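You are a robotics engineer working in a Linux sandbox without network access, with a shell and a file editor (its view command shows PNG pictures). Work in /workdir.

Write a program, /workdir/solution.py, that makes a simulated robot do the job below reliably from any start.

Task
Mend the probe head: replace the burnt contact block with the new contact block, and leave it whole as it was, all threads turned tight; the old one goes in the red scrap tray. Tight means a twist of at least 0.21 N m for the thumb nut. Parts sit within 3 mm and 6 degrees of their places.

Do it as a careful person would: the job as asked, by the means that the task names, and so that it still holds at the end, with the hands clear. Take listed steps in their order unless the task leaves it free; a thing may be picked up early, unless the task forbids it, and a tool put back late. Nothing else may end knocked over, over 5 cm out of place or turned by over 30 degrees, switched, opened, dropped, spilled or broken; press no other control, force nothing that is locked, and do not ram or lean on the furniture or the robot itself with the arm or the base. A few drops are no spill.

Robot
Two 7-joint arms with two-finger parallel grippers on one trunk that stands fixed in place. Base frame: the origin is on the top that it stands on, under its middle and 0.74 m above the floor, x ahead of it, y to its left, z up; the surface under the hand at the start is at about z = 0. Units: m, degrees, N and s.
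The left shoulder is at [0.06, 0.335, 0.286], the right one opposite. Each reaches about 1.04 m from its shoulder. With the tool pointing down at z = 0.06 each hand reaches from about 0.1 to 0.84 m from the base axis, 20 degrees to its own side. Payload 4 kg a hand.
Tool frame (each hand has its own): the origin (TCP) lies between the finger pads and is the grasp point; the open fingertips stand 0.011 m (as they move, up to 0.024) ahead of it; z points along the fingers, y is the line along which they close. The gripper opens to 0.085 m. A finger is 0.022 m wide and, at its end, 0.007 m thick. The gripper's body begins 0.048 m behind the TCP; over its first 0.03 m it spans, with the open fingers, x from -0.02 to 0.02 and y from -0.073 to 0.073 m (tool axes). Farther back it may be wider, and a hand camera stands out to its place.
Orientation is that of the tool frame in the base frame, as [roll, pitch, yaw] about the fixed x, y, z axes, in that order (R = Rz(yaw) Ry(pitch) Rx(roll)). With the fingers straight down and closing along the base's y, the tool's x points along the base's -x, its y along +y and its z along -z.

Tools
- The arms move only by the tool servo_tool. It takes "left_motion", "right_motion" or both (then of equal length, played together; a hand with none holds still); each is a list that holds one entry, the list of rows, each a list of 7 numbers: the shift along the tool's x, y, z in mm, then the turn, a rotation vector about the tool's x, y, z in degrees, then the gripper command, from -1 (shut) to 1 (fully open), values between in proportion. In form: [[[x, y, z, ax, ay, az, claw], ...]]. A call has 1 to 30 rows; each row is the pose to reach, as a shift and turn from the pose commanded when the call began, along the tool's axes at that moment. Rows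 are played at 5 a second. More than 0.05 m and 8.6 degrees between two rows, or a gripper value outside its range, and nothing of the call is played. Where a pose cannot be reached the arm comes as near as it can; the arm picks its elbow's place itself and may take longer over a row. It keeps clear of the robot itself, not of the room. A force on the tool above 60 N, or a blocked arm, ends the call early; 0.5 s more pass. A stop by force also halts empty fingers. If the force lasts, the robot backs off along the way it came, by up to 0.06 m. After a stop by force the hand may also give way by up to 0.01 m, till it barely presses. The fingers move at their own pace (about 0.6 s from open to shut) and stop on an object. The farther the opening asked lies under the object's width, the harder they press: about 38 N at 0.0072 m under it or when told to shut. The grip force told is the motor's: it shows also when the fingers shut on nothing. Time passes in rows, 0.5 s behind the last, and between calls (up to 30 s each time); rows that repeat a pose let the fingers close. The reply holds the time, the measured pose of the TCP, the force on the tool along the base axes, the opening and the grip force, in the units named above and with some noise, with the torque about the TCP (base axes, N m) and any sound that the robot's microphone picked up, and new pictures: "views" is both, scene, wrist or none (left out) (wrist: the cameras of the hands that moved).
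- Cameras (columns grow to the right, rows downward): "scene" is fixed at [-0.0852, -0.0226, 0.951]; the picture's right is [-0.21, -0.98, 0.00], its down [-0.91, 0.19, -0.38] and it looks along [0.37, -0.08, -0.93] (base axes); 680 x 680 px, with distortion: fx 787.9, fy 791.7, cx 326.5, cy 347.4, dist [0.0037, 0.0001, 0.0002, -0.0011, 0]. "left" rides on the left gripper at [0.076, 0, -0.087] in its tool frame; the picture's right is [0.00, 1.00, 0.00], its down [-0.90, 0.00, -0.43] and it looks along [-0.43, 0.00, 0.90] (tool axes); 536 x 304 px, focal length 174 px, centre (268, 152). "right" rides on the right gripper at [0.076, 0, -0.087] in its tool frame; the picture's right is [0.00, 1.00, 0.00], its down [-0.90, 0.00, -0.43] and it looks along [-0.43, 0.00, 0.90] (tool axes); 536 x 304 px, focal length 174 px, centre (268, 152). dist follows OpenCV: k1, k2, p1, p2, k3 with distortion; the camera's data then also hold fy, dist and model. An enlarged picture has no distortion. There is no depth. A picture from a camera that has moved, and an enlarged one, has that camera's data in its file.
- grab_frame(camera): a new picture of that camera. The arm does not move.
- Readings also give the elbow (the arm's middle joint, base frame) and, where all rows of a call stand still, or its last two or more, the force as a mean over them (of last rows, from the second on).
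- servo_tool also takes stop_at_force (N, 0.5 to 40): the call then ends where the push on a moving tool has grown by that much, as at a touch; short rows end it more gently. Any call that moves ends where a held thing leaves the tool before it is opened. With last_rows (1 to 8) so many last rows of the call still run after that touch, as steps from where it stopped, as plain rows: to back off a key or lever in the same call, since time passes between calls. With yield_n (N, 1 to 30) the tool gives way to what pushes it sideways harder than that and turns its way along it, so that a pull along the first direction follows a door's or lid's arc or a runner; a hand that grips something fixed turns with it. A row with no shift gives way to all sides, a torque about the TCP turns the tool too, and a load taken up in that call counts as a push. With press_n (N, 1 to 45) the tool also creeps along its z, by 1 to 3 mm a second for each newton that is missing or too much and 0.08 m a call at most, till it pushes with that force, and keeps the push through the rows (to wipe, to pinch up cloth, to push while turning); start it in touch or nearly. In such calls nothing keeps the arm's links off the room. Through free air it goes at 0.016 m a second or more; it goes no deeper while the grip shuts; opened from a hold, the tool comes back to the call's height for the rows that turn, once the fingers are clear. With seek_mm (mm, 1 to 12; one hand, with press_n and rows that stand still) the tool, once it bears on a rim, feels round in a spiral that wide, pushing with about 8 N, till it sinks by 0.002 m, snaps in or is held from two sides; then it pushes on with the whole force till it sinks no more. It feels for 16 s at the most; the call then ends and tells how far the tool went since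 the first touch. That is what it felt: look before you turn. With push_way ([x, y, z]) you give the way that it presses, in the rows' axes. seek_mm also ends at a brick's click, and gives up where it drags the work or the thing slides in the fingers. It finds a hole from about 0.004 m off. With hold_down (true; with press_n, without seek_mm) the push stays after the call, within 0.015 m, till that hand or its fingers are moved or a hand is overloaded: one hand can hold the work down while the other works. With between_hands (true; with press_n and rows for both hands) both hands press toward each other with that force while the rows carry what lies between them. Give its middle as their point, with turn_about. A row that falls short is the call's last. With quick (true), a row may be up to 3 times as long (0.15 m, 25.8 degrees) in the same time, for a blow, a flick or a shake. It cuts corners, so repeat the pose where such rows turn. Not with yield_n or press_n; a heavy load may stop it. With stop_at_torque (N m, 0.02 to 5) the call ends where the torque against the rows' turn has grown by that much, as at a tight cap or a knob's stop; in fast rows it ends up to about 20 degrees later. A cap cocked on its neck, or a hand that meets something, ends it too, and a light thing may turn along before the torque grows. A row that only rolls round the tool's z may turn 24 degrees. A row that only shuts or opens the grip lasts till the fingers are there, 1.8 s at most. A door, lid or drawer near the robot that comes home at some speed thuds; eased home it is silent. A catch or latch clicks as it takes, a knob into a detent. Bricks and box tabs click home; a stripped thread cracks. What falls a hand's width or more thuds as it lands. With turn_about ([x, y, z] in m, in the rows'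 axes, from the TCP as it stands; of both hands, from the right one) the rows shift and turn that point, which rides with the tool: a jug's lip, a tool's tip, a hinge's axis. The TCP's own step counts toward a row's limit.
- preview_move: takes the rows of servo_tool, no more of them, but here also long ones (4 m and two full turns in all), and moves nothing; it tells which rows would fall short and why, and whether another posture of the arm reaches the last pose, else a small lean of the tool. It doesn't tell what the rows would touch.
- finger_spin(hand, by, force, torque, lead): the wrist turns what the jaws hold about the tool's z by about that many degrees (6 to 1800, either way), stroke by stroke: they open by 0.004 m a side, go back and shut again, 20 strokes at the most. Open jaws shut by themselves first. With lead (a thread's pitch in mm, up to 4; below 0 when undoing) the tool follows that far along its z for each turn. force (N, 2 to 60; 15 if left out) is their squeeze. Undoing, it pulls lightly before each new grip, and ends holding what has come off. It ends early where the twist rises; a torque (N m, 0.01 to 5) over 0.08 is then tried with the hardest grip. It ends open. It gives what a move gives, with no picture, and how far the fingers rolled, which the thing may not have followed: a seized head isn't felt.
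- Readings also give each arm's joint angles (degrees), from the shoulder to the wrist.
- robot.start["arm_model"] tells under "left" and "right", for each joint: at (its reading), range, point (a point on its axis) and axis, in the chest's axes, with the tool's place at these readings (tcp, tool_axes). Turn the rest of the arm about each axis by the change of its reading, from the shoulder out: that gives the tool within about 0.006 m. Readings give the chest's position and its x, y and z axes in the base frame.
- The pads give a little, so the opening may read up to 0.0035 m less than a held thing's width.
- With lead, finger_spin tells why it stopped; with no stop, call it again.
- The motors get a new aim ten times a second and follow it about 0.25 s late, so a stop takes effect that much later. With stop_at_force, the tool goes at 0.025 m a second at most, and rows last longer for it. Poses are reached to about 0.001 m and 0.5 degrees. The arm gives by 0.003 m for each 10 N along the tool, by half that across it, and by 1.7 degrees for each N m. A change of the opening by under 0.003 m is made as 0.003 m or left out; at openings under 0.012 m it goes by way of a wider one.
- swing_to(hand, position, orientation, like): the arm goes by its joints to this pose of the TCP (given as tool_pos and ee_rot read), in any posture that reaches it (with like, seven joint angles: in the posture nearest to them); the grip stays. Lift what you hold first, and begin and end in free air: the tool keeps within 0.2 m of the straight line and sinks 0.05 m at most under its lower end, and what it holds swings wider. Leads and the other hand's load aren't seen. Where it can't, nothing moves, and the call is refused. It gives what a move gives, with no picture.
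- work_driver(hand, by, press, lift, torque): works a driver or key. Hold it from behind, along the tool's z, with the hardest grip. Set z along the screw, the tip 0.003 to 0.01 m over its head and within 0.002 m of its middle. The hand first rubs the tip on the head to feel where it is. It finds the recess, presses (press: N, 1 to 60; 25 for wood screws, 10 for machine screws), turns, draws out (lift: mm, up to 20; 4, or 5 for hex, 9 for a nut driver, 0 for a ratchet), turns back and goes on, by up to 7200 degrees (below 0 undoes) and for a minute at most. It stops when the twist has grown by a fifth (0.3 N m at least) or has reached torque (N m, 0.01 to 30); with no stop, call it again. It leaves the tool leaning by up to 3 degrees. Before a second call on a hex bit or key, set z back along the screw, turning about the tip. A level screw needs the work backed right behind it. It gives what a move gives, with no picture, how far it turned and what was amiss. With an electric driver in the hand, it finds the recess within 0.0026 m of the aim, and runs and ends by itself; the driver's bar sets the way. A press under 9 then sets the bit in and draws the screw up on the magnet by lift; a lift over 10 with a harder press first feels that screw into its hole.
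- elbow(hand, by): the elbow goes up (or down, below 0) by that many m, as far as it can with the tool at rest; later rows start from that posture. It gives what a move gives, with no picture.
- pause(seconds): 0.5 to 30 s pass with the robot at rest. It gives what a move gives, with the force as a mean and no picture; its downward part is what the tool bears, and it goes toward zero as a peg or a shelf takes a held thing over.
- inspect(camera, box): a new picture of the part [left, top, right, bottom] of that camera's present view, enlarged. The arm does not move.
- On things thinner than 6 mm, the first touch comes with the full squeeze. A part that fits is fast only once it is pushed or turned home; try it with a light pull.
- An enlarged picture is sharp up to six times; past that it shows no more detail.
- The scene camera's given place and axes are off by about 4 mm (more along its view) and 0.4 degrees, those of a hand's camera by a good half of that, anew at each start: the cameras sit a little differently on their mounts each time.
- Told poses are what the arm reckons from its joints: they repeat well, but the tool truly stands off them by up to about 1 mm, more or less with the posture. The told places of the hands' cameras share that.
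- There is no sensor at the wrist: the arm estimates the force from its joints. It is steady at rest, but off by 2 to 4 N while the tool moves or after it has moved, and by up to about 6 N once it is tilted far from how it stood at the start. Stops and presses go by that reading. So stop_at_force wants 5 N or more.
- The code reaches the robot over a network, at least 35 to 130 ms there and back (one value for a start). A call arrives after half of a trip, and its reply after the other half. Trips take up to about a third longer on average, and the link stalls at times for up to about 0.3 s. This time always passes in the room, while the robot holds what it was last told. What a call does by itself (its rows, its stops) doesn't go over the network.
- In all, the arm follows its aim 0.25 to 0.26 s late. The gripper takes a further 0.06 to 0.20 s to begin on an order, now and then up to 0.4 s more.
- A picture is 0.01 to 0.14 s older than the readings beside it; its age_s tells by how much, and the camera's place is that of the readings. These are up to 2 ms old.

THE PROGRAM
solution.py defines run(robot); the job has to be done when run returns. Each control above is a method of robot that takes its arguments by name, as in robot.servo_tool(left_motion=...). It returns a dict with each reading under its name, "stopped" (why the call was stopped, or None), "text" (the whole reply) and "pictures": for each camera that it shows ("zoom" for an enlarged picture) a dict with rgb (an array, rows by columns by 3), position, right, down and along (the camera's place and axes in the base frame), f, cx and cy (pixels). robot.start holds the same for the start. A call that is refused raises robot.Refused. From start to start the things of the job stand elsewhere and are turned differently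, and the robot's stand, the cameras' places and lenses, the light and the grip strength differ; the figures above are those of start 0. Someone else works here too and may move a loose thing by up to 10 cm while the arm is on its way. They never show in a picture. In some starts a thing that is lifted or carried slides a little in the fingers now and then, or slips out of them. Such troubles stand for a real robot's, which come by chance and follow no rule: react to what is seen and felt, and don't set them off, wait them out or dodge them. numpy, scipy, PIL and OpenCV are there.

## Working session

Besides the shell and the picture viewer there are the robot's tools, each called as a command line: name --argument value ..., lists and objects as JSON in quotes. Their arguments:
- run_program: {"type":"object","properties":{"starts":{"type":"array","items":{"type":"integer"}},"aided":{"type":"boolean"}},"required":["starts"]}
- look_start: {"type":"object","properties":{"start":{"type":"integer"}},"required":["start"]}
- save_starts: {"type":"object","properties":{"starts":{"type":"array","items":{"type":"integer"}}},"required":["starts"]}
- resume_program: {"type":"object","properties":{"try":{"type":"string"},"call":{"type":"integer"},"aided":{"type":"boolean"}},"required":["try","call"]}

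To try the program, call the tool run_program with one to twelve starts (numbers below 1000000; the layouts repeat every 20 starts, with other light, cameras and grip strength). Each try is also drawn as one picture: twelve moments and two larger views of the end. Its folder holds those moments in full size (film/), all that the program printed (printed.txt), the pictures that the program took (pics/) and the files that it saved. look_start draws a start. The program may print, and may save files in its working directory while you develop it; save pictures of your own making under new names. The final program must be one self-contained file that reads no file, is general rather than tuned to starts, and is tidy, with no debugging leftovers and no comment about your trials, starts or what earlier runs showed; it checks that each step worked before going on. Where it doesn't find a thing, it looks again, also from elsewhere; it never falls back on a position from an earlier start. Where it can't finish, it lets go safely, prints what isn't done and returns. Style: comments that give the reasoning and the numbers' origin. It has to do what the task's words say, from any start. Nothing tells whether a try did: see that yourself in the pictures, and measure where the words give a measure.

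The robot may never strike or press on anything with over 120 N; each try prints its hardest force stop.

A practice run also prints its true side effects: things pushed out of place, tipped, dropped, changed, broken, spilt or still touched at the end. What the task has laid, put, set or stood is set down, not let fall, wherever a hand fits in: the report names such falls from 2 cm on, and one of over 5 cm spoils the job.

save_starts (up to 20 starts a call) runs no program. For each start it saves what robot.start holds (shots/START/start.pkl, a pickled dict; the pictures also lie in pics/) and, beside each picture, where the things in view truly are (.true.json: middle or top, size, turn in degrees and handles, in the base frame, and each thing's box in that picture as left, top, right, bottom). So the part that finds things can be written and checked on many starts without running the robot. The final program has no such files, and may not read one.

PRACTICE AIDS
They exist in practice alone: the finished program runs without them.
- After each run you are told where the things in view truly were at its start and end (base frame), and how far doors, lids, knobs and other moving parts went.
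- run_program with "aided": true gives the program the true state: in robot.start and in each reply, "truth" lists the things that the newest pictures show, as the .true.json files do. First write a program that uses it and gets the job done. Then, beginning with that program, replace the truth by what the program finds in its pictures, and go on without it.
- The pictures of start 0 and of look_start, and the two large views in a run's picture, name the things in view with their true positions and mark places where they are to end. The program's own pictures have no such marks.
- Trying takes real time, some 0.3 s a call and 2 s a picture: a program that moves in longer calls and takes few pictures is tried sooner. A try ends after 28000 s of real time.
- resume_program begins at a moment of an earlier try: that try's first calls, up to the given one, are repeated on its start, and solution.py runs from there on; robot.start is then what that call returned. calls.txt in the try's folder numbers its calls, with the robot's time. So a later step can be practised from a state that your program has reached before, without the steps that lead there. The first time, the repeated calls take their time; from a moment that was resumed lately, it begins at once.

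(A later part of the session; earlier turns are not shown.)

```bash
        """Turn the nut on in short steps, for a stroke at most; True if it was tight already.

        At about 0.5 N m, over twice the twist asked, the nut's corners force the jaws
        apart.  That shows surely in the opening, whereas the told torque wanders by 0.1.
        """
        self.grip_nut(nut, STROKE / 2)
        gaps, torques = [self.hand.gap], [self.hand.torque]
        for _ in range(STROKE // 8):
            self.turn_nut(nut, -8)
            gaps.append(self.hand.gap)
            torques.append(self.hand.torque)
            if gaps[-1] - min(gaps) > 0.001 and np.ptp(torques) > 0.3:
                break
        self.free_hand(nut)
        return len(gaps) <= 9  # the jaws meet a corner within 60 degrees

    def tighten(self):
        """Tighten the nuts by turns, since each eases the other, till neither goes on."""
        firm = 0
        for nut in self.nuts[::-1] * 10:
            try:
                firm = firm + 1 if self.try_twist(nut) else 0
            except Trouble as trouble:
                print(f"  {trouble}")
                self.free_hand(nut)
                firm = 0
            if firm == 2:
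                return
        raise Trouble("the nuts do not come tight")

    # -------- moving the parts

    def seat(self, part, lead_in, tolerance, twist=0):
        """Lower the held part onto its place, which it meets lead_in before it is home.

        The part is measured in the fingers on the way down, as it may have slid.  If
        it bears on a rim all the same, a millimetre to each side is tried.
        """
        home = part.home if part.shape is not NUT else level((*part.home[:2, 3], NUT_ON_TIP))

        def tool(aside=(0, 0)):
            alike = [home @ level((*aside, 0), yaw) @ inv(self.grasp.hold)
                     for yaw in range(0, 360, part.shape.period)]
            return min(alike, key=lambda T: abs(self.hand.twist(T) - twist))

        def measure_hold():
            T, _ = self.measure(part, self.hand.pose @ self.grasp.hold, (3, 3, 6, 5, 5, 10))
            self.grasp = self.grasp._replace(hold=inv(self.hand.pose) @ T)

        self.travel(self.carried(part, tool()))
        measure_hold()
        for aside in MM * np.array([(0, 0), (0, 0), (1, 0), (-1, 0), (0, 1), (0, -1)]):
            self.hand.go(shifted(tool(aside), (lead_in + 0.008) * UP), step=0.01)
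            measure_hold()
            self.hand.go(shifted(tool(aside), (lead_in + 0.004) * UP))
            if self.touch_down(part, tool(aside)) < tolerance:
                return
        raise Trouble(f"the {part.name} does not go home")

    def move(self, part, arrived, deliver, any_hand=True):
        """Look, pick and deliver until the part is seen to have arrived."""
        self.use_main()
        self.missed = []
        for _ in range(12):
            try:
                self.hand.jaws(WIDE)
                self.locate(part)
                if arrived():
                    return
                if part.shape is NUT and self.stud_under(part) is part.home:
                    self.unscrew(part)
                else:
                    self.pick(part)
                self.lift(part)
                if self.grasp.square and (any_hand or self.hand is self.main):
                    deliver()
                else:
                    self.lay_down(part)
                    self.use_main()
            except Trouble as trouble:
                print(f"  {trouble}")
                self.free_hand(part)
                if isinstance(trouble, OutOfReach):
                    self.change_hands()
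        raise Trouble(f"twelve attempts at the {part.name} have failed")

    def find(self, part):
        self.move(part, lambda: True, None)

    def in_tray(self, part):
        return self.tray.pose is not None and (
            abs(inv(self.tray.pose) @ part.pose)[:3, 3] < (0.062, 0.047, 0.018)).all()

    def lay_aside(self, part):
        def arrived():
            board = apply(self.head, rect(188, 100, 0))[:, :2]
            corners = apply(part.pose, part.shape.corners)[:, :2]
            return outside(board, corners).min() > 0 and not self.in_tray(part)

        self.move(part, arrived, lambda: self.lay_down(part))

    def scrap(self):
        block, tray = self.burnt, self.tray

        def place():
            boxes, gap = self.obstacles(but=block), self.grasp.width + 0.012
            for x, y, twist in product((0, 0.025, -0.025), (0, 0.012, -0.012), (0, 45, -45, 90)):
                spot = np.r_[apply(tray.pose, (x, y, 0))[:2], 0.004]  # the tray's floor
                T = self.hand.down(spot, twist)
                T = shifted(T, (spot[2] - block.shape.foot(T @ self.grasp.hold)) * UP)
                if self.feasible(self.carried(block, T), T, gap, boxes, 0.005):
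                    return T
            raise OutOfReach(f"the {self.hand.side} hand cannot reach into the tray")

        def deliver():
            for _ in range(3):
                T = place()
                self.travel(self.carried(block, T))
                if self.still_there(tray):
                    return self.set_down(block, T)
                self.locate(tray)
            raise Trouble("the tray does not stay in its place")

        self.find(tray)
        self.move(block, lambda: self.in_tray(block) and not block.fell, deliver)

    def mount(self, part):
        def arrived():  # within half of the 3 mm and 6 degrees allowed; nuts are not tight yet
            off = inv(part.home) @ part.pose
            askew = 0 if part.shape is NUT else abs(wrap(bearing(off[:, 0]), 180))
            return (norm(off[:2, 3]) < 0.002 and abs(off[2, 3]) < 0.0028
                    and max(tilt_of(off), askew) < 4)

        def deliver():
            if part.shape is NUT:
                return self.screw_on(part)
            # The plate meets the block's pins 21 mm up, the block its guides 4 mm up.
            self.seat(part, *((0.021, 0.005) if part is self.plate else (0.005, 0.0022)))
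            return self.let_go(part)

        self.move(part, arrived, deliver, any_hand=False)

    def check(self):
        """Tight nuts stand as low as at first only if block and plate lie home under them."""
        for nut in self.nuts:
            self.find(nut)
            if apart(nut.pose, nut.home) > 0.002:
                raise Trouble(f"the {nut.name} is not home")
        self.scrap()

    def withdraw(self):
        if not self.holding():
            self.hand.jaws(max(self.hand.gap, 0.04))
        self.hand.rise(0.15)


def run(robot):
    job, steps = None, [("look at the bench", None)]
    try:
        job = Job(robot)
        steps = job.steps()
        while steps:
            steps[0][1]()
            print(f"Done: {steps.pop(0)[0]}")
    except (Trouble, robot.Refused) as trouble:
        print(f"Stopped: {trouble}.  Not done: {'; '.join(name for name, _ in steps)}.")
    if job is not None:
        job.withdraw()
E
python - <<'E'
s=open('/workdir/dev/p2.py').read()
s=s.replace('''        self.aim, self.claw = self.pose, 1.0
''','''        self.aim, self.claw = self.pose, 1.0
        self.mount = inv(self.pose) @ self.camera.first.pose
''')
open('/workdir/dev/p2.py','w').write(s)
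E
cat > dbg.py <<'E'


# ================================================================ DEV ONLY
import time as _time, traceback as _tb, pickle as _pk, builtins as _bi
np.set_printoptions(precision=1, suppress=True, linewidth=200)
_LOG = open('log.txt', 'w'); _G = dict(clock=0, truth=None, t0=_time.time(), n=0, job=None); _IMS = []; _FITS = []
def log(*a):
    _LOG.write('%6.1f ' % _G['clock'] + ' '.join(('%.4g' % x) if isinstance(x, float) else str(x) for x in a) + '\n'); _LOG.flush()
def print(*a):
    log('>>', *a)
    if not a[0].startswith('Done'): _bi.print('%d' % _G['clock'], *[str(x)[:150] for x in a])
class _Robot:
    def __init__(s, r): s._r = r; s.start = r.start; s.Refused = r.Refused
    def __getattr__(s, k):
        def f(**kw):
            r = getattr(s._r, k)(**kw); _G['n'] += 1
            _G['clock'] = r.get('clock', _G['clock'])
            if r.get('pictures'): _G['truth'] = r.get('truth')
            if k == 'preview_move' and 'every row' not in r['text']: log('preview', len(list(kw.values())[0][0]), r['text'][:330])
            if k in ('servo_tool', 'elbow'):
                e = [l[:200] for l in r['text'].split('\n') if not l.startswith(('left_', 'right_', 'chest', 'clock'))]
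                if e or k == 'elbow': log(k, e, [r[x + '_joint angles'][2] for x in ('left', 'right')])
            return r
        return f
_NAMES = {NUT: 'thumb nut', PLATE: 'clamp plate', NEW_BLOCK: 'new contact block', BURNT_BLOCK: 'burnt contact block', TRAY: 'red scrap tray'}
def _P(T): return '%s y%.1f t%.1f' % (T[:3, 3] / MM, bearing(T[:, 0]), tilt_of(T))
def _draw(s, T, label):
    im = s.view.rgb.copy(); im[s.view.hidden] = im[s.view.hidden] // 2 + np.uint8([30, 0, 30])
    cv2.drawContours(im, cv2.findContours(np.uint8(s.patch), cv2.RETR_LIST, 1)[0], -1, (0, 255, 255))
    for S in s.shape.solids: cv2.polylines(im, [cv2.convexHull(np.int32(s.view.project(apply(T, S)) * 16))], True, (255, 0, 255), 1, cv2.LINE_AA, 4)
    im = cv2.resize(im, (322, 182), interpolation=cv2.INTER_AREA)
    cv2.putText(im, label, (3, 14), 0, 0.45, (0, 0, 0), 3); cv2.putText(im, label, (3, 14), 0, 0.45, (255, 255, 255), 1)
    _IMS.append(im)
_fit = fit
def fit(S, starts, spread):
    q, T = _fit(S, starts, spread); sh = S[0].shape; o = ''
    ts = [t for t in _G['truth'] or [] if t['name'] == _NAMES[sh] and 'centre' in t]; t = None
    if ts:
        t = min(ts, key=lambda t: norm(t['centre'] - T[:3, 3]))
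        o = 'ERR %s y%.1f t%d' % ((T[:3, 3] - t['centre']) / MM, wrap(bearing(T[:, 0]) - t['yaw'], sh.period), t['tilt'])
    log('fit%d' % len(S), _NAMES[sh][:9], '%.2f' % q, _P(T), o)
    if spread[0] > 0.6 or q < 0.7:
        for s in S: _draw(s, T, '%d fit%d %.2f' % (_G['clock'], len(S), q))
        if spread[3] > 0.2: _FITS.append(dict(clock=_G['clock'], name=_NAMES[sh], q=q, T=T, start=starts[0], truth=t, tool=_G['job'].hand.pose, gap=_G['job'].hand.gap, cast=_G['job'].hand.camera.cast,
            views=[dict(png=cv2.imencode('.png', s.view.rgb)[1].tobytes(), pose=s.view.pose, focal=s.view.focal, centre=s.view.centre, hidden=np.packbits(s.view.hidden), rough=s.rough, slack=s.slack) for s in S]))
    return q, T
_si = Sighting.__init__
def _si2(s, view, shape, rough, slack): _si(s, view, shape, rough, slack); s.rough = rough; s.slack = slack; _G['sighting'] = s
Sighting.__init__ = _si2
def _hook(cls, name, after):
    old = getattr(cls, name)
    def new(s, *a, **k):
        r = old(s, *a, **k); after(s, r, *a); return r
    setattr(cls, name, new)
_hook(Job, '__init__', lambda s, r, *a: (_G.update(job=s), log('main', s.main.side)))
_hook(Job, 'calibrate', lambda s, r: log('CAL', _P(s.head), s.hand.camera.error[:3, 3] / MM, turn_of(s.hand.camera.error)))
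_hook(Job, 'change_hands', lambda s, r: log('parked', s.other.side, _P(s.other.pose), s.other.joints))
_hook(Job, 'plan_pick', lambda s, r, p: log('PICK', p.name, 'w', r[0].width, 'tilt', r[0].tilt, 'sq', r[0].square, _P(r[2]), 'twist %d' % s.hand.twist(r[2]), 'gap', r[3], 'hold', _P(r[0].hold)))
_hook(Job, 'close_on', lambda s, r, p, T, w: log('closed', s.hand.gap, (s.hand.pose - T)[:3, 3] / MM, 'fz', s.hand.lift))
_hook(Job, 'touch_down', lambda s, r, p, T: log('TOUCH', p.name, (s.hand.pose - T)[:3, 3] / MM, 'fz', s.hand.lift, 'hold', _P(s.grasp.hold)))
_hook(Job, 'comes_away', lambda s, r: log('pull', r, s.hand.pose[2, 3] / MM, s.hand.lift))
_hook(Job, 'still_there', lambda s, r, p: (log('still', p.name, r), _draw(_G['sighting'], p.pose, '%d still %s' % (_G['clock'], r))))
_TW = []
_hook(Job, 'turn_nut', lambda s, r, n, by: _TW.append('%d/%d' % (round(s.hand.gap * 1e4), round(s.hand.torque * 100))) if abs(by) < 30 else log('stroke', by, s.hand.gap, 'mz', s.hand.torque, 'fz', s.hand.lift, 'q3', s.hand.joints[2]))
_hook(Job, 'try_twist', lambda s, r, n: (log('TWIST', n.name[:5], r, *_TW), _TW.clear()))
#INJECT
_run = run
def run(robot):
    try: _run(_Robot(robot))
    except Exception: _bi.print(_tb.format_exc()[-900:]); log(_tb.format_exc())
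    _bi.print('clock %d calls %d real %d' % (_G['clock'], _G['n'], _time.time() - _G['t0']))
    _pk.dump(_FITS[:70], open('fits.pkl', 'wb'))
    for k in range(0, min(len(_IMS), 216), 36):
        ims = _IMS[k:k + 36]; ims += [ims[0] * 0] * (-len(ims) % 6)
        cv2.imwrite('sheet%d.jpg' % (k // 36), np.vstack([np.hstack(ims[i:i + 6]) for i in range(0, len(ims), 6)])[..., ::-1])
E
cat > mk.sh <<'E'
#!/bin/bash
# mk.sh [final|inject-file]
cd /workdir/dev
if [ "$1" = final ]; then cat p1.py p2.py > ../solution.py
elif [ -n "$1" ]; then (cat p1.py p2.py; sed "/^#INJECT/r $1" dbg.py) > ../solution.py
else cat p1.py p2.py dbg.py > ../solution.py; fi
python -m py_compile ../solution.py && wc -l ../solution.py
E
chmod +x mk.sh; ./mk.sh; python -m pyflakes ../solution.py 2>&1 | head
```

```text
1381 ../solution.py
python3.13: No module named pyflakes
```

run_program --starts '[3,10]' --aided true

```text
start 3: the program ran to its end; ended at 1300 s after 848 calls; force stops 0; side effects: none; picture: runs/018_start3/film.png
truly, at the start (base frame, m): new contact block middle [0.224, 0.091, 0.017], turned -147.0 degrees; clamp plate middle [0.359, 0.133, 0.039], turned -97.0 degrees; thumb nut middle [0.365, 0.181, 0.05], turned -97.0 degrees; thumb nut middle [0.353, 0.085, 0.05], turned -97.0 degrees; burnt contact block middle [0.359, 0.133, 0.04], turned -97.0 degrees; red scrap tray top [0.435, -0.176, 0.004], turned -120.0 degrees; leaflet middle [0.588, 0.197, 0.133], turned -88.0 degrees; red scrap tray middle [0.435, -0.176, 0.015], turned -120.0 degrees
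truly, at the end (base frame, m): new contact block middle [0.359, 0.133, 0.04], turned -97.0 degrees; clamp plate middle [0.358, 0.134, 0.039], turned -97.0 degrees; thumb nut middle [0.365, 0.181, 0.05], turned 33.0 degrees; thumb nut middle [0.353, 0.085, 0.05], turned 59.0 degrees; burnt contact block middle [0.436, -0.177, 0.021], turned -157.0 degrees; red scrap tray top [0.435, -0.176, 0.004], turned -120.0 degrees; red scrap tray middle [0.435, -0.176, 0.015], turned -120.0 degrees
487   stopped in row 6 (right hand): the held thing left the tool; the commanded pose is now the measured one
504   the fingers met something above the clamp plate
517   the fingers met something above the clamp plate
clock 1300 calls 848 real 922

start 10: the program ran to its end; ended at 1124 s after 723 calls; force stops 0; side effects: none; picture: runs/018_start10/film.png
truly, at the start (base frame, m): new contact block middle [0.435, 0.235, 0.017], turned -145.0 degrees; clamp plate middle [0.308, 0.187, 0.039], turned -89.0 degrees; thumb nut middle [0.307, 0.235, 0.05], turned -89.0 degrees; thumb nut middle [0.309, 0.139, 0.05], turned -89.0 degrees; burnt contact block middle [0.308, 0.187, 0.04], turned -89.0 degrees; red scrap tray top [0.525, -0.1, 0.004], turned -111.0 degrees; leaflet middle [0.606, 0.301, 0.133], turned -87.0 degrees; red scrap tray middle [0.525, -0.1, 0.015], turned -111.0 degrees
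truly, at the end (base frame, m): new contact block middle [0.308, 0.187, 0.04], turned -89.0 degrees; clamp plate middle [0.307, 0.188, 0.039], turned -89.0 degrees; thumb nut middle [0.307, 0.235, 0.05], turned -165.0 degrees; thumb nut middle [0.309, 0.139, 0.05], turned -3.0 degrees; burnt contact block middle [0.524, -0.1, 0.021], turned -153.0 degrees; red scrap tray top [0.525, -0.1, 0.004], turned -111.0 degrees; red scrap tray middle [0.525, -0.1, 0.015], turned -111.0 degrees
452   stopped in row 12 (right hand): the held thing left the tool; the commanded pose is now the measured one
453   the clamp plate has slipped
clock 1124 calls 723 real 767
```

```bash
cd /workdir/runs/018_start3 && ls && grep -v "stroke\|closed" log.txt | cut -c1-190 | awk 'NR<=34 || /TOUCH|PICK|>>|fit2|TWIST|preview|elbow|still|pull|fit1 (clamp|new|burnt)/'
```

```text
calls.txt
film
film.png
fits.pkl
log.txt
pics
printed.txt
sheet0.jpg
sheet1.jpg
sheet2.jpg
solution.py
   0.0 main right
   2.0 servo_tool ["left joints allow a turn about the tool's z of: [40.0, -350.0]"] [-70.4, -26.2]
   3.8 servo_tool ["right joints allow a turn about the tool's z of: [340.0, -40.0]"] [-70.4, -27.2]
  10.4 servo_tool ["left joints allow a turn about the tool's z of: [170.0, -170.0]"] [-23.7, -27.2]
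  10.4 parked left [280.2 540.4 449.9] y42.8 t179.8 [-67.7, -0.2, -23.7, 80.5, 0.2, 99.6, 1.3]
  16.5 servo_tool ["right joints allow a turn about the tool's z of: [220.0, -230.0]"] [-23.8, -5.8]
  18.5 servo_tool ["right joints allow a turn about the tool's z of: [230.0, -220.0]"] [-23.8, -6.1]
  18.5 fit2 thumb nut 0.75 [352.4  83.9  46.6] y112.8 t0.2 ERR [-0.6 -1.1 -3.4] y-0.2 t0
  21.9 servo_tool ["right joints allow a turn about the tool's z of: [200.0, -210.0]"] [-23.7, -6.7]
  23.9 servo_tool ["right joints allow a turn about the tool's z of: [210.0, -200.0]"] [-23.8, -7.1]
  23.9 fit2 thumb nut 0.75 [364.5 179.2  46.7] y-67.1 t0.1 ERR [-0.5 -1.8 -3.3] y-0.1 t0
  26.6 servo_tool ["right joints allow a turn about the tool's z of: [220.0, -210.0]"] [-23.7, -8.0]
  26.6 fit1 thumb nut 0.87 [352.7  83.9  47. ] y82.9 t0.0 ERR [-0.3 -1.1 -3. ] y-0.1 t0
  26.6 fit1 thumb nut 0.83 [364.2 179.   44.7] y81.0 t0.0 ERR [-0.8 -2.  -5.3] y-2.0 t0
  31.3 servo_tool ["right joints allow a turn about the tool's z of: [330.0, -90.0]"] [-23.7, -33.3]
  32.8 elbow ['right hand out of reach, approached as far as the arm can: row 1'] [-23.7, -17.7]
  32.8 fit1 thumb nut 0.82 [355.9  85.2  46.8] y82.8 t0.0 ERR [ 2.9  0.2 -3.2] y-0.2 t0
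  32.8 fit1 thumb nut 0.81 [367.8 180.4  46.8] y82.5 t0.0 ERR [ 2.8 -0.6 -3.2] y-0.5 t0
  35.4 servo_tool ["right joints allow a turn about the tool's z of: [270.0, -140.0]"] [-23.7, -2.7]
  35.4 fit1 thumb nut 0.90 [354.5  83.6  47.1] y82.9 t0.0 ERR [ 1.5 -1.4 -2.9] y-0.1 t0
  35.4 fit1 thumb nut 0.61 [368.5 175.1  40.2] y73.2 t0.0 ERR [ 3.5 -5.9 -9.8] y-9.8 t0
  37.9 servo_tool ["right joints allow a turn about the tool's z of: [250.0, -200.0]"] [-23.7, 9.1]
  37.9 fit1 thumb nut 0.64 [352.4  80.9  41.7] y85.4 t0.0 ERR [-0.6 -4.1 -8.3] y2.4 t0
  37.9 fit1 thumb nut 0.57 [364.9 178.6  47. ] y82.7 t0.0 ERR [-0.1 -2.4 -3. ] y-0.3 t0
  40.2 servo_tool ["right joints allow a turn about the tool's z of: [190.0, -230.0]"] [-23.7, 19.2]
  40.2 fit1 thumb nut 0.80 [351.7  84.1  46. ] y82.9 t0.0 ERR [-1.3 -0.9 -4. ] y-0.1 t0
  40.2 fit1 thumb nut 0.78 [364.  179.7  46.7] y82.7 t0.0 ERR [-1.  -1.3 -3.3] y-0.3 t0
  42.7 servo_tool ["right joints allow a turn about the tool's z of: [160.0, -280.0]"] [-23.7, 31.0]
  43.9 elbow ['right hand out of reach, approached as far as the arm can: row 1'] [-23.7, 24.6]
  43.9 fit1 thumb nut 0.80 [351.2  85.8  45.7] y91.1 t0.0 ERR [-1.8  0.8 -4.3] y8.1 t0
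  43.9 fit1 thumb nut 0.85 [363.7 180.8  47.4] y82.8 t0.0 ERR [-1.3 -0.2 -2.6] y-0.2 t0
  46.6 servo_tool ["right joints allow a turn about the tool's z of: [90.0, -330.0]"] [-23.7, 38.5]
  48.6 elbow ['right hand out of reach, approached as far as the arm can: row 1'] [-23.7, 2.2]
  48.6 fit1 thumb nut 0.87 [352.9  87.5  46.7] y113.0 t0.0 ERR [-0.1  2.5 -3.3] y0.0 t0
  48.6 >> Done: find the probe head
  55.1 elbow ['right hand out of reach, approached as far as the arm can: row 1'] [-23.7, -4.8]
  57.1 fit2 new conta 0.82 [224.3  91.3  16. ] y-147.5 t0.1 ERR [ 0.3  0.3 -1. ] y-0.5 t0
  57.1 >> Done: find the new block
  62.4 fit2 thumb nut 0.66 [353.9  85.4  54.2] y143.0 t169.2 ERR [0.9 0.4 4.2] y0.0 t0
  69.0 fit2 thumb nut 0.83 [353.9  85.4  49.7] y-97.2 t0.4 ERR [ 0.9  0.4 -0.3] y-0.2 t0
 176.2 pull False 71.4 -6
 195.4 pull False 71.9 -0.9
 214.5 pull False 73.2 -0.6
 233.3 pull False 73.5 -1.9
 251.0 pull True 77.1 -0.6
 262.4 TOUCH first thumb nut [-0.1 -0.5  0.4] fz 2 hold [ 0.  0. 18.] y0.0 t180.0
 269.4 fit2 thumb nut 0.89 [265.1  39.9   8.1] y-6.1 t0.1 ERR [ 1.1 -0.1  0.1] y-0.1 t0
 269.4 >> Done: take off the first thumb nut
 275.0 fit2 thumb nut 0.75 [365.7 180.6  49.6] y-7.0 t0.1 ERR [ 0.7 -0.4 -0.4] y-0.0 t0
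 394.5 pull False 72.6 -1
 413.2 pull False 73.1 0.2
 431.9 pull False 73.7 0.5
 449.6 pull True 77.5 0
 462.6 TOUCH second thumb nut [-0.4  0.  -0.2] fz 0.8 hold [ 0.  0. 18.] y0.0 t180.0
 471.1 fit2 thumb nut 0.87 [274.5 134.9   7.6] y-2.4 t0.2 ERR [ 0.5 -0.1 -0.4] y-0.4 t0
 471.1 >> Done: take off the second thumb nut
 475.7 fit2 clamp pla 0.75 [359.  133.2  38.4] y82.8 t1.7 ERR [ 1.   0.2 -0.6] y-0.2 t0
 475.7 PICK clamp plate w 0.04 tilt 0 sq True [359.  133.2  58.2] y82.8 t180.0 twist 25 gap 0.058 hold [ 0.  -0.  19.8] y-0.0 t180.0
 480.0 still clamp plate True
 487.6 >>   stopped in row 6 (right hand): the held thing left the tool; the commanded pose is now the measured one
 496.7 fit2 clamp pla 0.86 [290.6  65.3  16.1] y-103.2 t8.3 ERR [ 0.6  0.3 -0.9] y-0.2 t9
 496.7 PICK clamp plate w 0.04 tilt 0 sq True [293.4  64.9  35.7] y76.8 t171.7 twist 16 gap 0.048 hold [ 0.   0.  19.8] y180.0 t180.0
 500.8 still clamp plate True
 504.0 >>   the fingers met something above the clamp plate
 510.5 fit2 clamp pla 0.85 [290.7  65.5  15.5] y-103.1 t7.3 ERR [ 0.7  0.5 -1.5] y-0.1 t9
 510.5 PICK clamp plate w 0.04 tilt 0 sq True [293.2  65.3  35.2] y76.9 t172.7 twist 16 gap 0.048 hold [ 0.   0.  19.8] y180.0 t180.0
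 514.5 still clamp plate True
 517.9 >>   the fingers met something above the clamp plate
 524.4 fit2 clamp pla 0.82 [290.5  65.4  16.1] y-103.2 t8.6 ERR [ 0.5  0.4 -0.9] y-0.2 t9
 524.4 PICK clamp plate w 0.04 tilt 0 sq True [287.7  40.7  36.1] y76.8 t171.4 twist 17 gap 0.058 hold [25.   0.  19.8] y180.0 t180.0
 528.6 still clamp plate True
 544.4 TOUCH clamp plate [ 0.3  0.1 -0. ] fz 1 hold [25.   0.  19.8] y180.0 t180.0
 551.9 fit2 clamp pla 0.89 [184.5 -21.3   1.7] y68.9 t2.1 ERR [ 0.5 -0.3 -1.3] y-0.1 t0
 551.9 >> Done: take off the clamp plate
 557.3 fit2 red scrap 0.63 [ 435.3 -176.5   12.9] y60.4 t1.0 ERR [ 0.3 -0.5 -2.1] y0.4 t0
 563.3 fit2 red scrap 0.70 [ 436.2 -177.2   12.3] y60.3 t0.4 ERR [ 1.2 -1.2 -2.7] y0.3 t0
 569.4 fit2 burnt con 0.83 [359.5 133.6  41.2] y-97.2 t0.8 ERR [0.5 0.6 0.2] y-0.2 t0
 569.4 PICK burnt block w 0.016 tilt 0 sq True [359.5 133.6  63.7] y82.8 t180.0 twist 25 gap 0.034 hold [ 0.   0.  22.5] y180.0 t180.0
 574.2 still burnt block True
 583.4 still scrap tray True
 589.2 TOUCH burnt block [0.3 0.4 0.6] fz 1.4 hold [ 0.   0.  22.5] y180.0 t180.0
 596.3 fit2 burnt con 0.87 [ 436.2 -176.9   20.1] y-157.1 t0.2 ERR [ 0.2  0.1 -0.9] y-0.1 t0
 596.3 >> Done: put the burnt block in the tray
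 604.0 fit2 new conta 0.88 [224.1  91.2  16.3] y32.5 t0.3 ERR [ 0.1  0.2 -0.7] y-0.5 t0
 604.0 PICK new block w 0.016 tilt 0 sq True [224.1  91.2  39. ] y32.5 t180.0 twist -36 gap 0.034 hold [ 0.  -0.  22.5] y-0.0 t180.0
 609.2 still new block True
 618.9 fit1 new conta 0.66 [359.7 133.3  87.2] y83.1 t1.4 ERR [0.7 0.3 0.2] y0.1 t0
 620.7 fit1 new conta 0.70 [360.1 132.9  55.3] y82.6 t1.7 ERR [1.1 0.9 2.3] y-0.4 t1
 624.0 TOUCH new block [-0.   0.6  2.1] fz 0.2 hold [-0.   0.1 20.6] y0.5 t178.5
 631.7 fit2 new conta 0.83 [359.8 133.3  40.3] y-97.0 t0.3 ERR [ 0.8  0.3 -0.7] y0.0 t0
 631.7 >> Done: fit the new block
 638.9 fit2 clamp pla 0.85 [184.5 -21.2   1.5] y-111.1 t2.1 ERR [ 0.5 -0.2 -1.5] y-0.1 t0
 638.9 PICK clamp plate w 0.04 tilt 0 sq True [184.5 -21.2  22.8] y68.9 t180.0 twist 0 gap 0.058 hold [ 0.   0.  19.8] y180.0 t180.0
 642.8 still clamp plate True
 653.3 fit1 clamp pla 0.77 [359.6 133.4  72.5] y-97.0 t1.5 ERR [ 0.6 -0.6  0.5] y0.0 t0
 654.5 fit1 clamp pla 0.75 [359.9 133.7  67.4] y-97.3 t0.9 ERR [ 0.9 -0.3  0.4] y-0.3 t1
 659.3 TOUCH clamp plate [0.1 0.4 0.7] fz 3.5 hold [ 0.1 -0.2 19.9] y-179.7 t179.4
 666.8 fit2 clamp pla 0.72 [359.8 133.6  38.3] y-96.9 t1.9 ERR [ 0.8  0.6 -0.7] y0.1 t0
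 666.8 >> Done: fit the clamp plate
 672.0 fit2 thumb nut 0.88 [265.   40.    8.1] y53.5 t0.2 ERR [ 1.  -0.   0.1] y-0.5 t0
 672.0 PICK first thumb nut w 0.027 tilt 0 sq True [265.   40.   25.5] y68.5 t180.0 twist 7 gap 0.045 hold [ 0.   0.  17.5] y15.0 t180.0
 675.9 still first thumb nut True
 689.2 elbow ['right hand out of reach, approached as far as the arm can: row 1'] [-22.9, -4.0]
 693.5 TOUCH first thumb nut [-0.2  0.1  0. ] fz 2.1 hold [ 0.  -0.  17.2] y15.0 t179.6
 702.7 pull False 72.6 -0.9
 816.9 fit2 thumb nut 0.76 [353.5  85.4  50.9] y-58.7 t0.3 ERR [ 0.5  0.4 -0.1] y0.3 t0
 816.9 >> Done: screw on the first thumb nut
 822.3 fit2 thumb nut 0.88 [274.6 134.9   7.5] y27.9 t0.6 ERR [ 0.6 -0.1 -0.5] y-0.1 t0
 822.3 PICK second thumb nut w 0.027 tilt 0 sq True [274.6 134.9  25.5] y12.9 t180.0 twist -52 gap 0.045 hold [ 0.  -0.  17.5] y-15.0 t180.0
 828.7 elbow ['right hand out of reach, approached as far as the arm can: row 1'] [-22.8, 23.3]
 828.7 still second thumb nut True
 846.2 TOUCH second thumb nut [-0.  -0.2 -0.1] fz 1.6 hold [ 0.3  0.1 17.1] y-15.2 t179.6
 859.0 pull False 72.3 -1
 979.7 fit2 thumb nut 0.65 [365.6 180.5  55. ] y-146.3 t168.5 ERR [ 0.6 -0.5  4. ] y-2.3 t0
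 986.4 fit2 thumb nut 0.81 [365.9 180.6  50.7] y5.7 t0.8 ERR [ 0.9 -0.4 -0.3] y-0.3 t0
 986.4 >> Done: screw on the second thumb nut
1025.4 TWIST secon False 260/17 260/10 260/6 260/11 260/6 260/11 260/-2 260/-3 260/10 260/9 260/6 260/-1 260/2 260/-1 260/-1 260/12 260/-1 260/-5 260/8 260/25 260/-15 260/13 260/10 260/-4 26
1069.6 TWIST first False 260/-4 260/-14 260/7 260/-8 260/-8 260/-8 260/8 260/0 260/-7 260/-4 260/-1 260/-5 260/-5 260/7 260/2 260/0 260/3 260/2 260/3 260/9 260/14 260/1 260/-6 260/4 260/8 26
1113.8 TWIST secon False 276/2 276/-6 276/2 276/-5 276/-14 276/11 276/-3 276/-12 276/-1 276/-11 276/0 276/4 276/-11 276/-17 276/29 276/15 276/-10 276/-5 276/14 276/-7 276/-8 276/-7 276/15 27
1158.9 TWIST first False 276/10 276/-9 276/6 276/-2 276/9 276/-12 276/-4 276/-13 276/-7 276/15 276/2 276/-4 276/-6 276/-1 276/-7 276/10 276/-14 276/-4 276/5 276/5 276/7 276/-7 276/-12 276/18
1192.5 TWIST secon False 276/31 276/6 276/6 276/8 276/22 276/31 276/45 280/18 276/16 272/2 260/3 260/46 260/37 260/23 260/48 264/73 276/39
1217.6 TWIST first False 276/13 276/37 276/34 280/11 272/-10 260/-32 260/39 260/39 260/10 260/38 260/51 264/46 272/36
1235.2 TWIST secon True 280/22 276/6 272/-2 260/-2 268/48 276/34
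1246.0 TWIST first True 264/60 272/31
1246.0 >> Done: turn both nuts tight
1253.1 fit2 thumb nut 0.76 [353.6  85.4  49.2] y59.1 t1.2 ERR [ 0.6  0.4 -0.8] y0.1 t0
1258.7 fit2 thumb nut 0.67 [365.8 180.7  54.1] y150.2 t169.7 ERR [ 0.8 -0.3  4.1] y-2.8 t0
1265.3 fit2 thumb nut 0.82 [365.8 180.5  49.4] y63.1 t0.7 ERR [ 0.8 -0.5 -0.6] y0.1 t0
1272.1 elbow ['right hand out of reach, approached as far as the arm can: row 1'] [-22.4, 30.6]
1276.0 elbow ['right hand out of reach, approached as far as the arm can: row 1'] [-22.4, 9.9]
1276.0 fit2 red scrap 0.64 [ 435.1 -176.7   12.7] y60.4 t0.3 ERR [ 0.1 -0.7 -2.3] y0.4 t0
1281.9 fit2 red scrap 0.68 [ 436.2 -177.    12.7] y60.3 t0.7 ERR [ 1.2 -1.  -2.3] y0.3 t0
1289.5 elbow ['right hand out of reach, approached as far as the arm can: row 1'] [-22.3, 26.8]
1291.5 fit2 red scrap 0.66 [ 435.9 -175.5   12.5] y60.3 t0.6 ERR [ 0.9  0.5 -2.5] y0.3 t0
1297.6 fit2 burnt con 0.86 [ 436.1 -176.8   20.5] y22.9 t0.2 ERR [ 0.1  0.2 -0.5] y-0.1 t0
1297.6 >> Done: check the result
```

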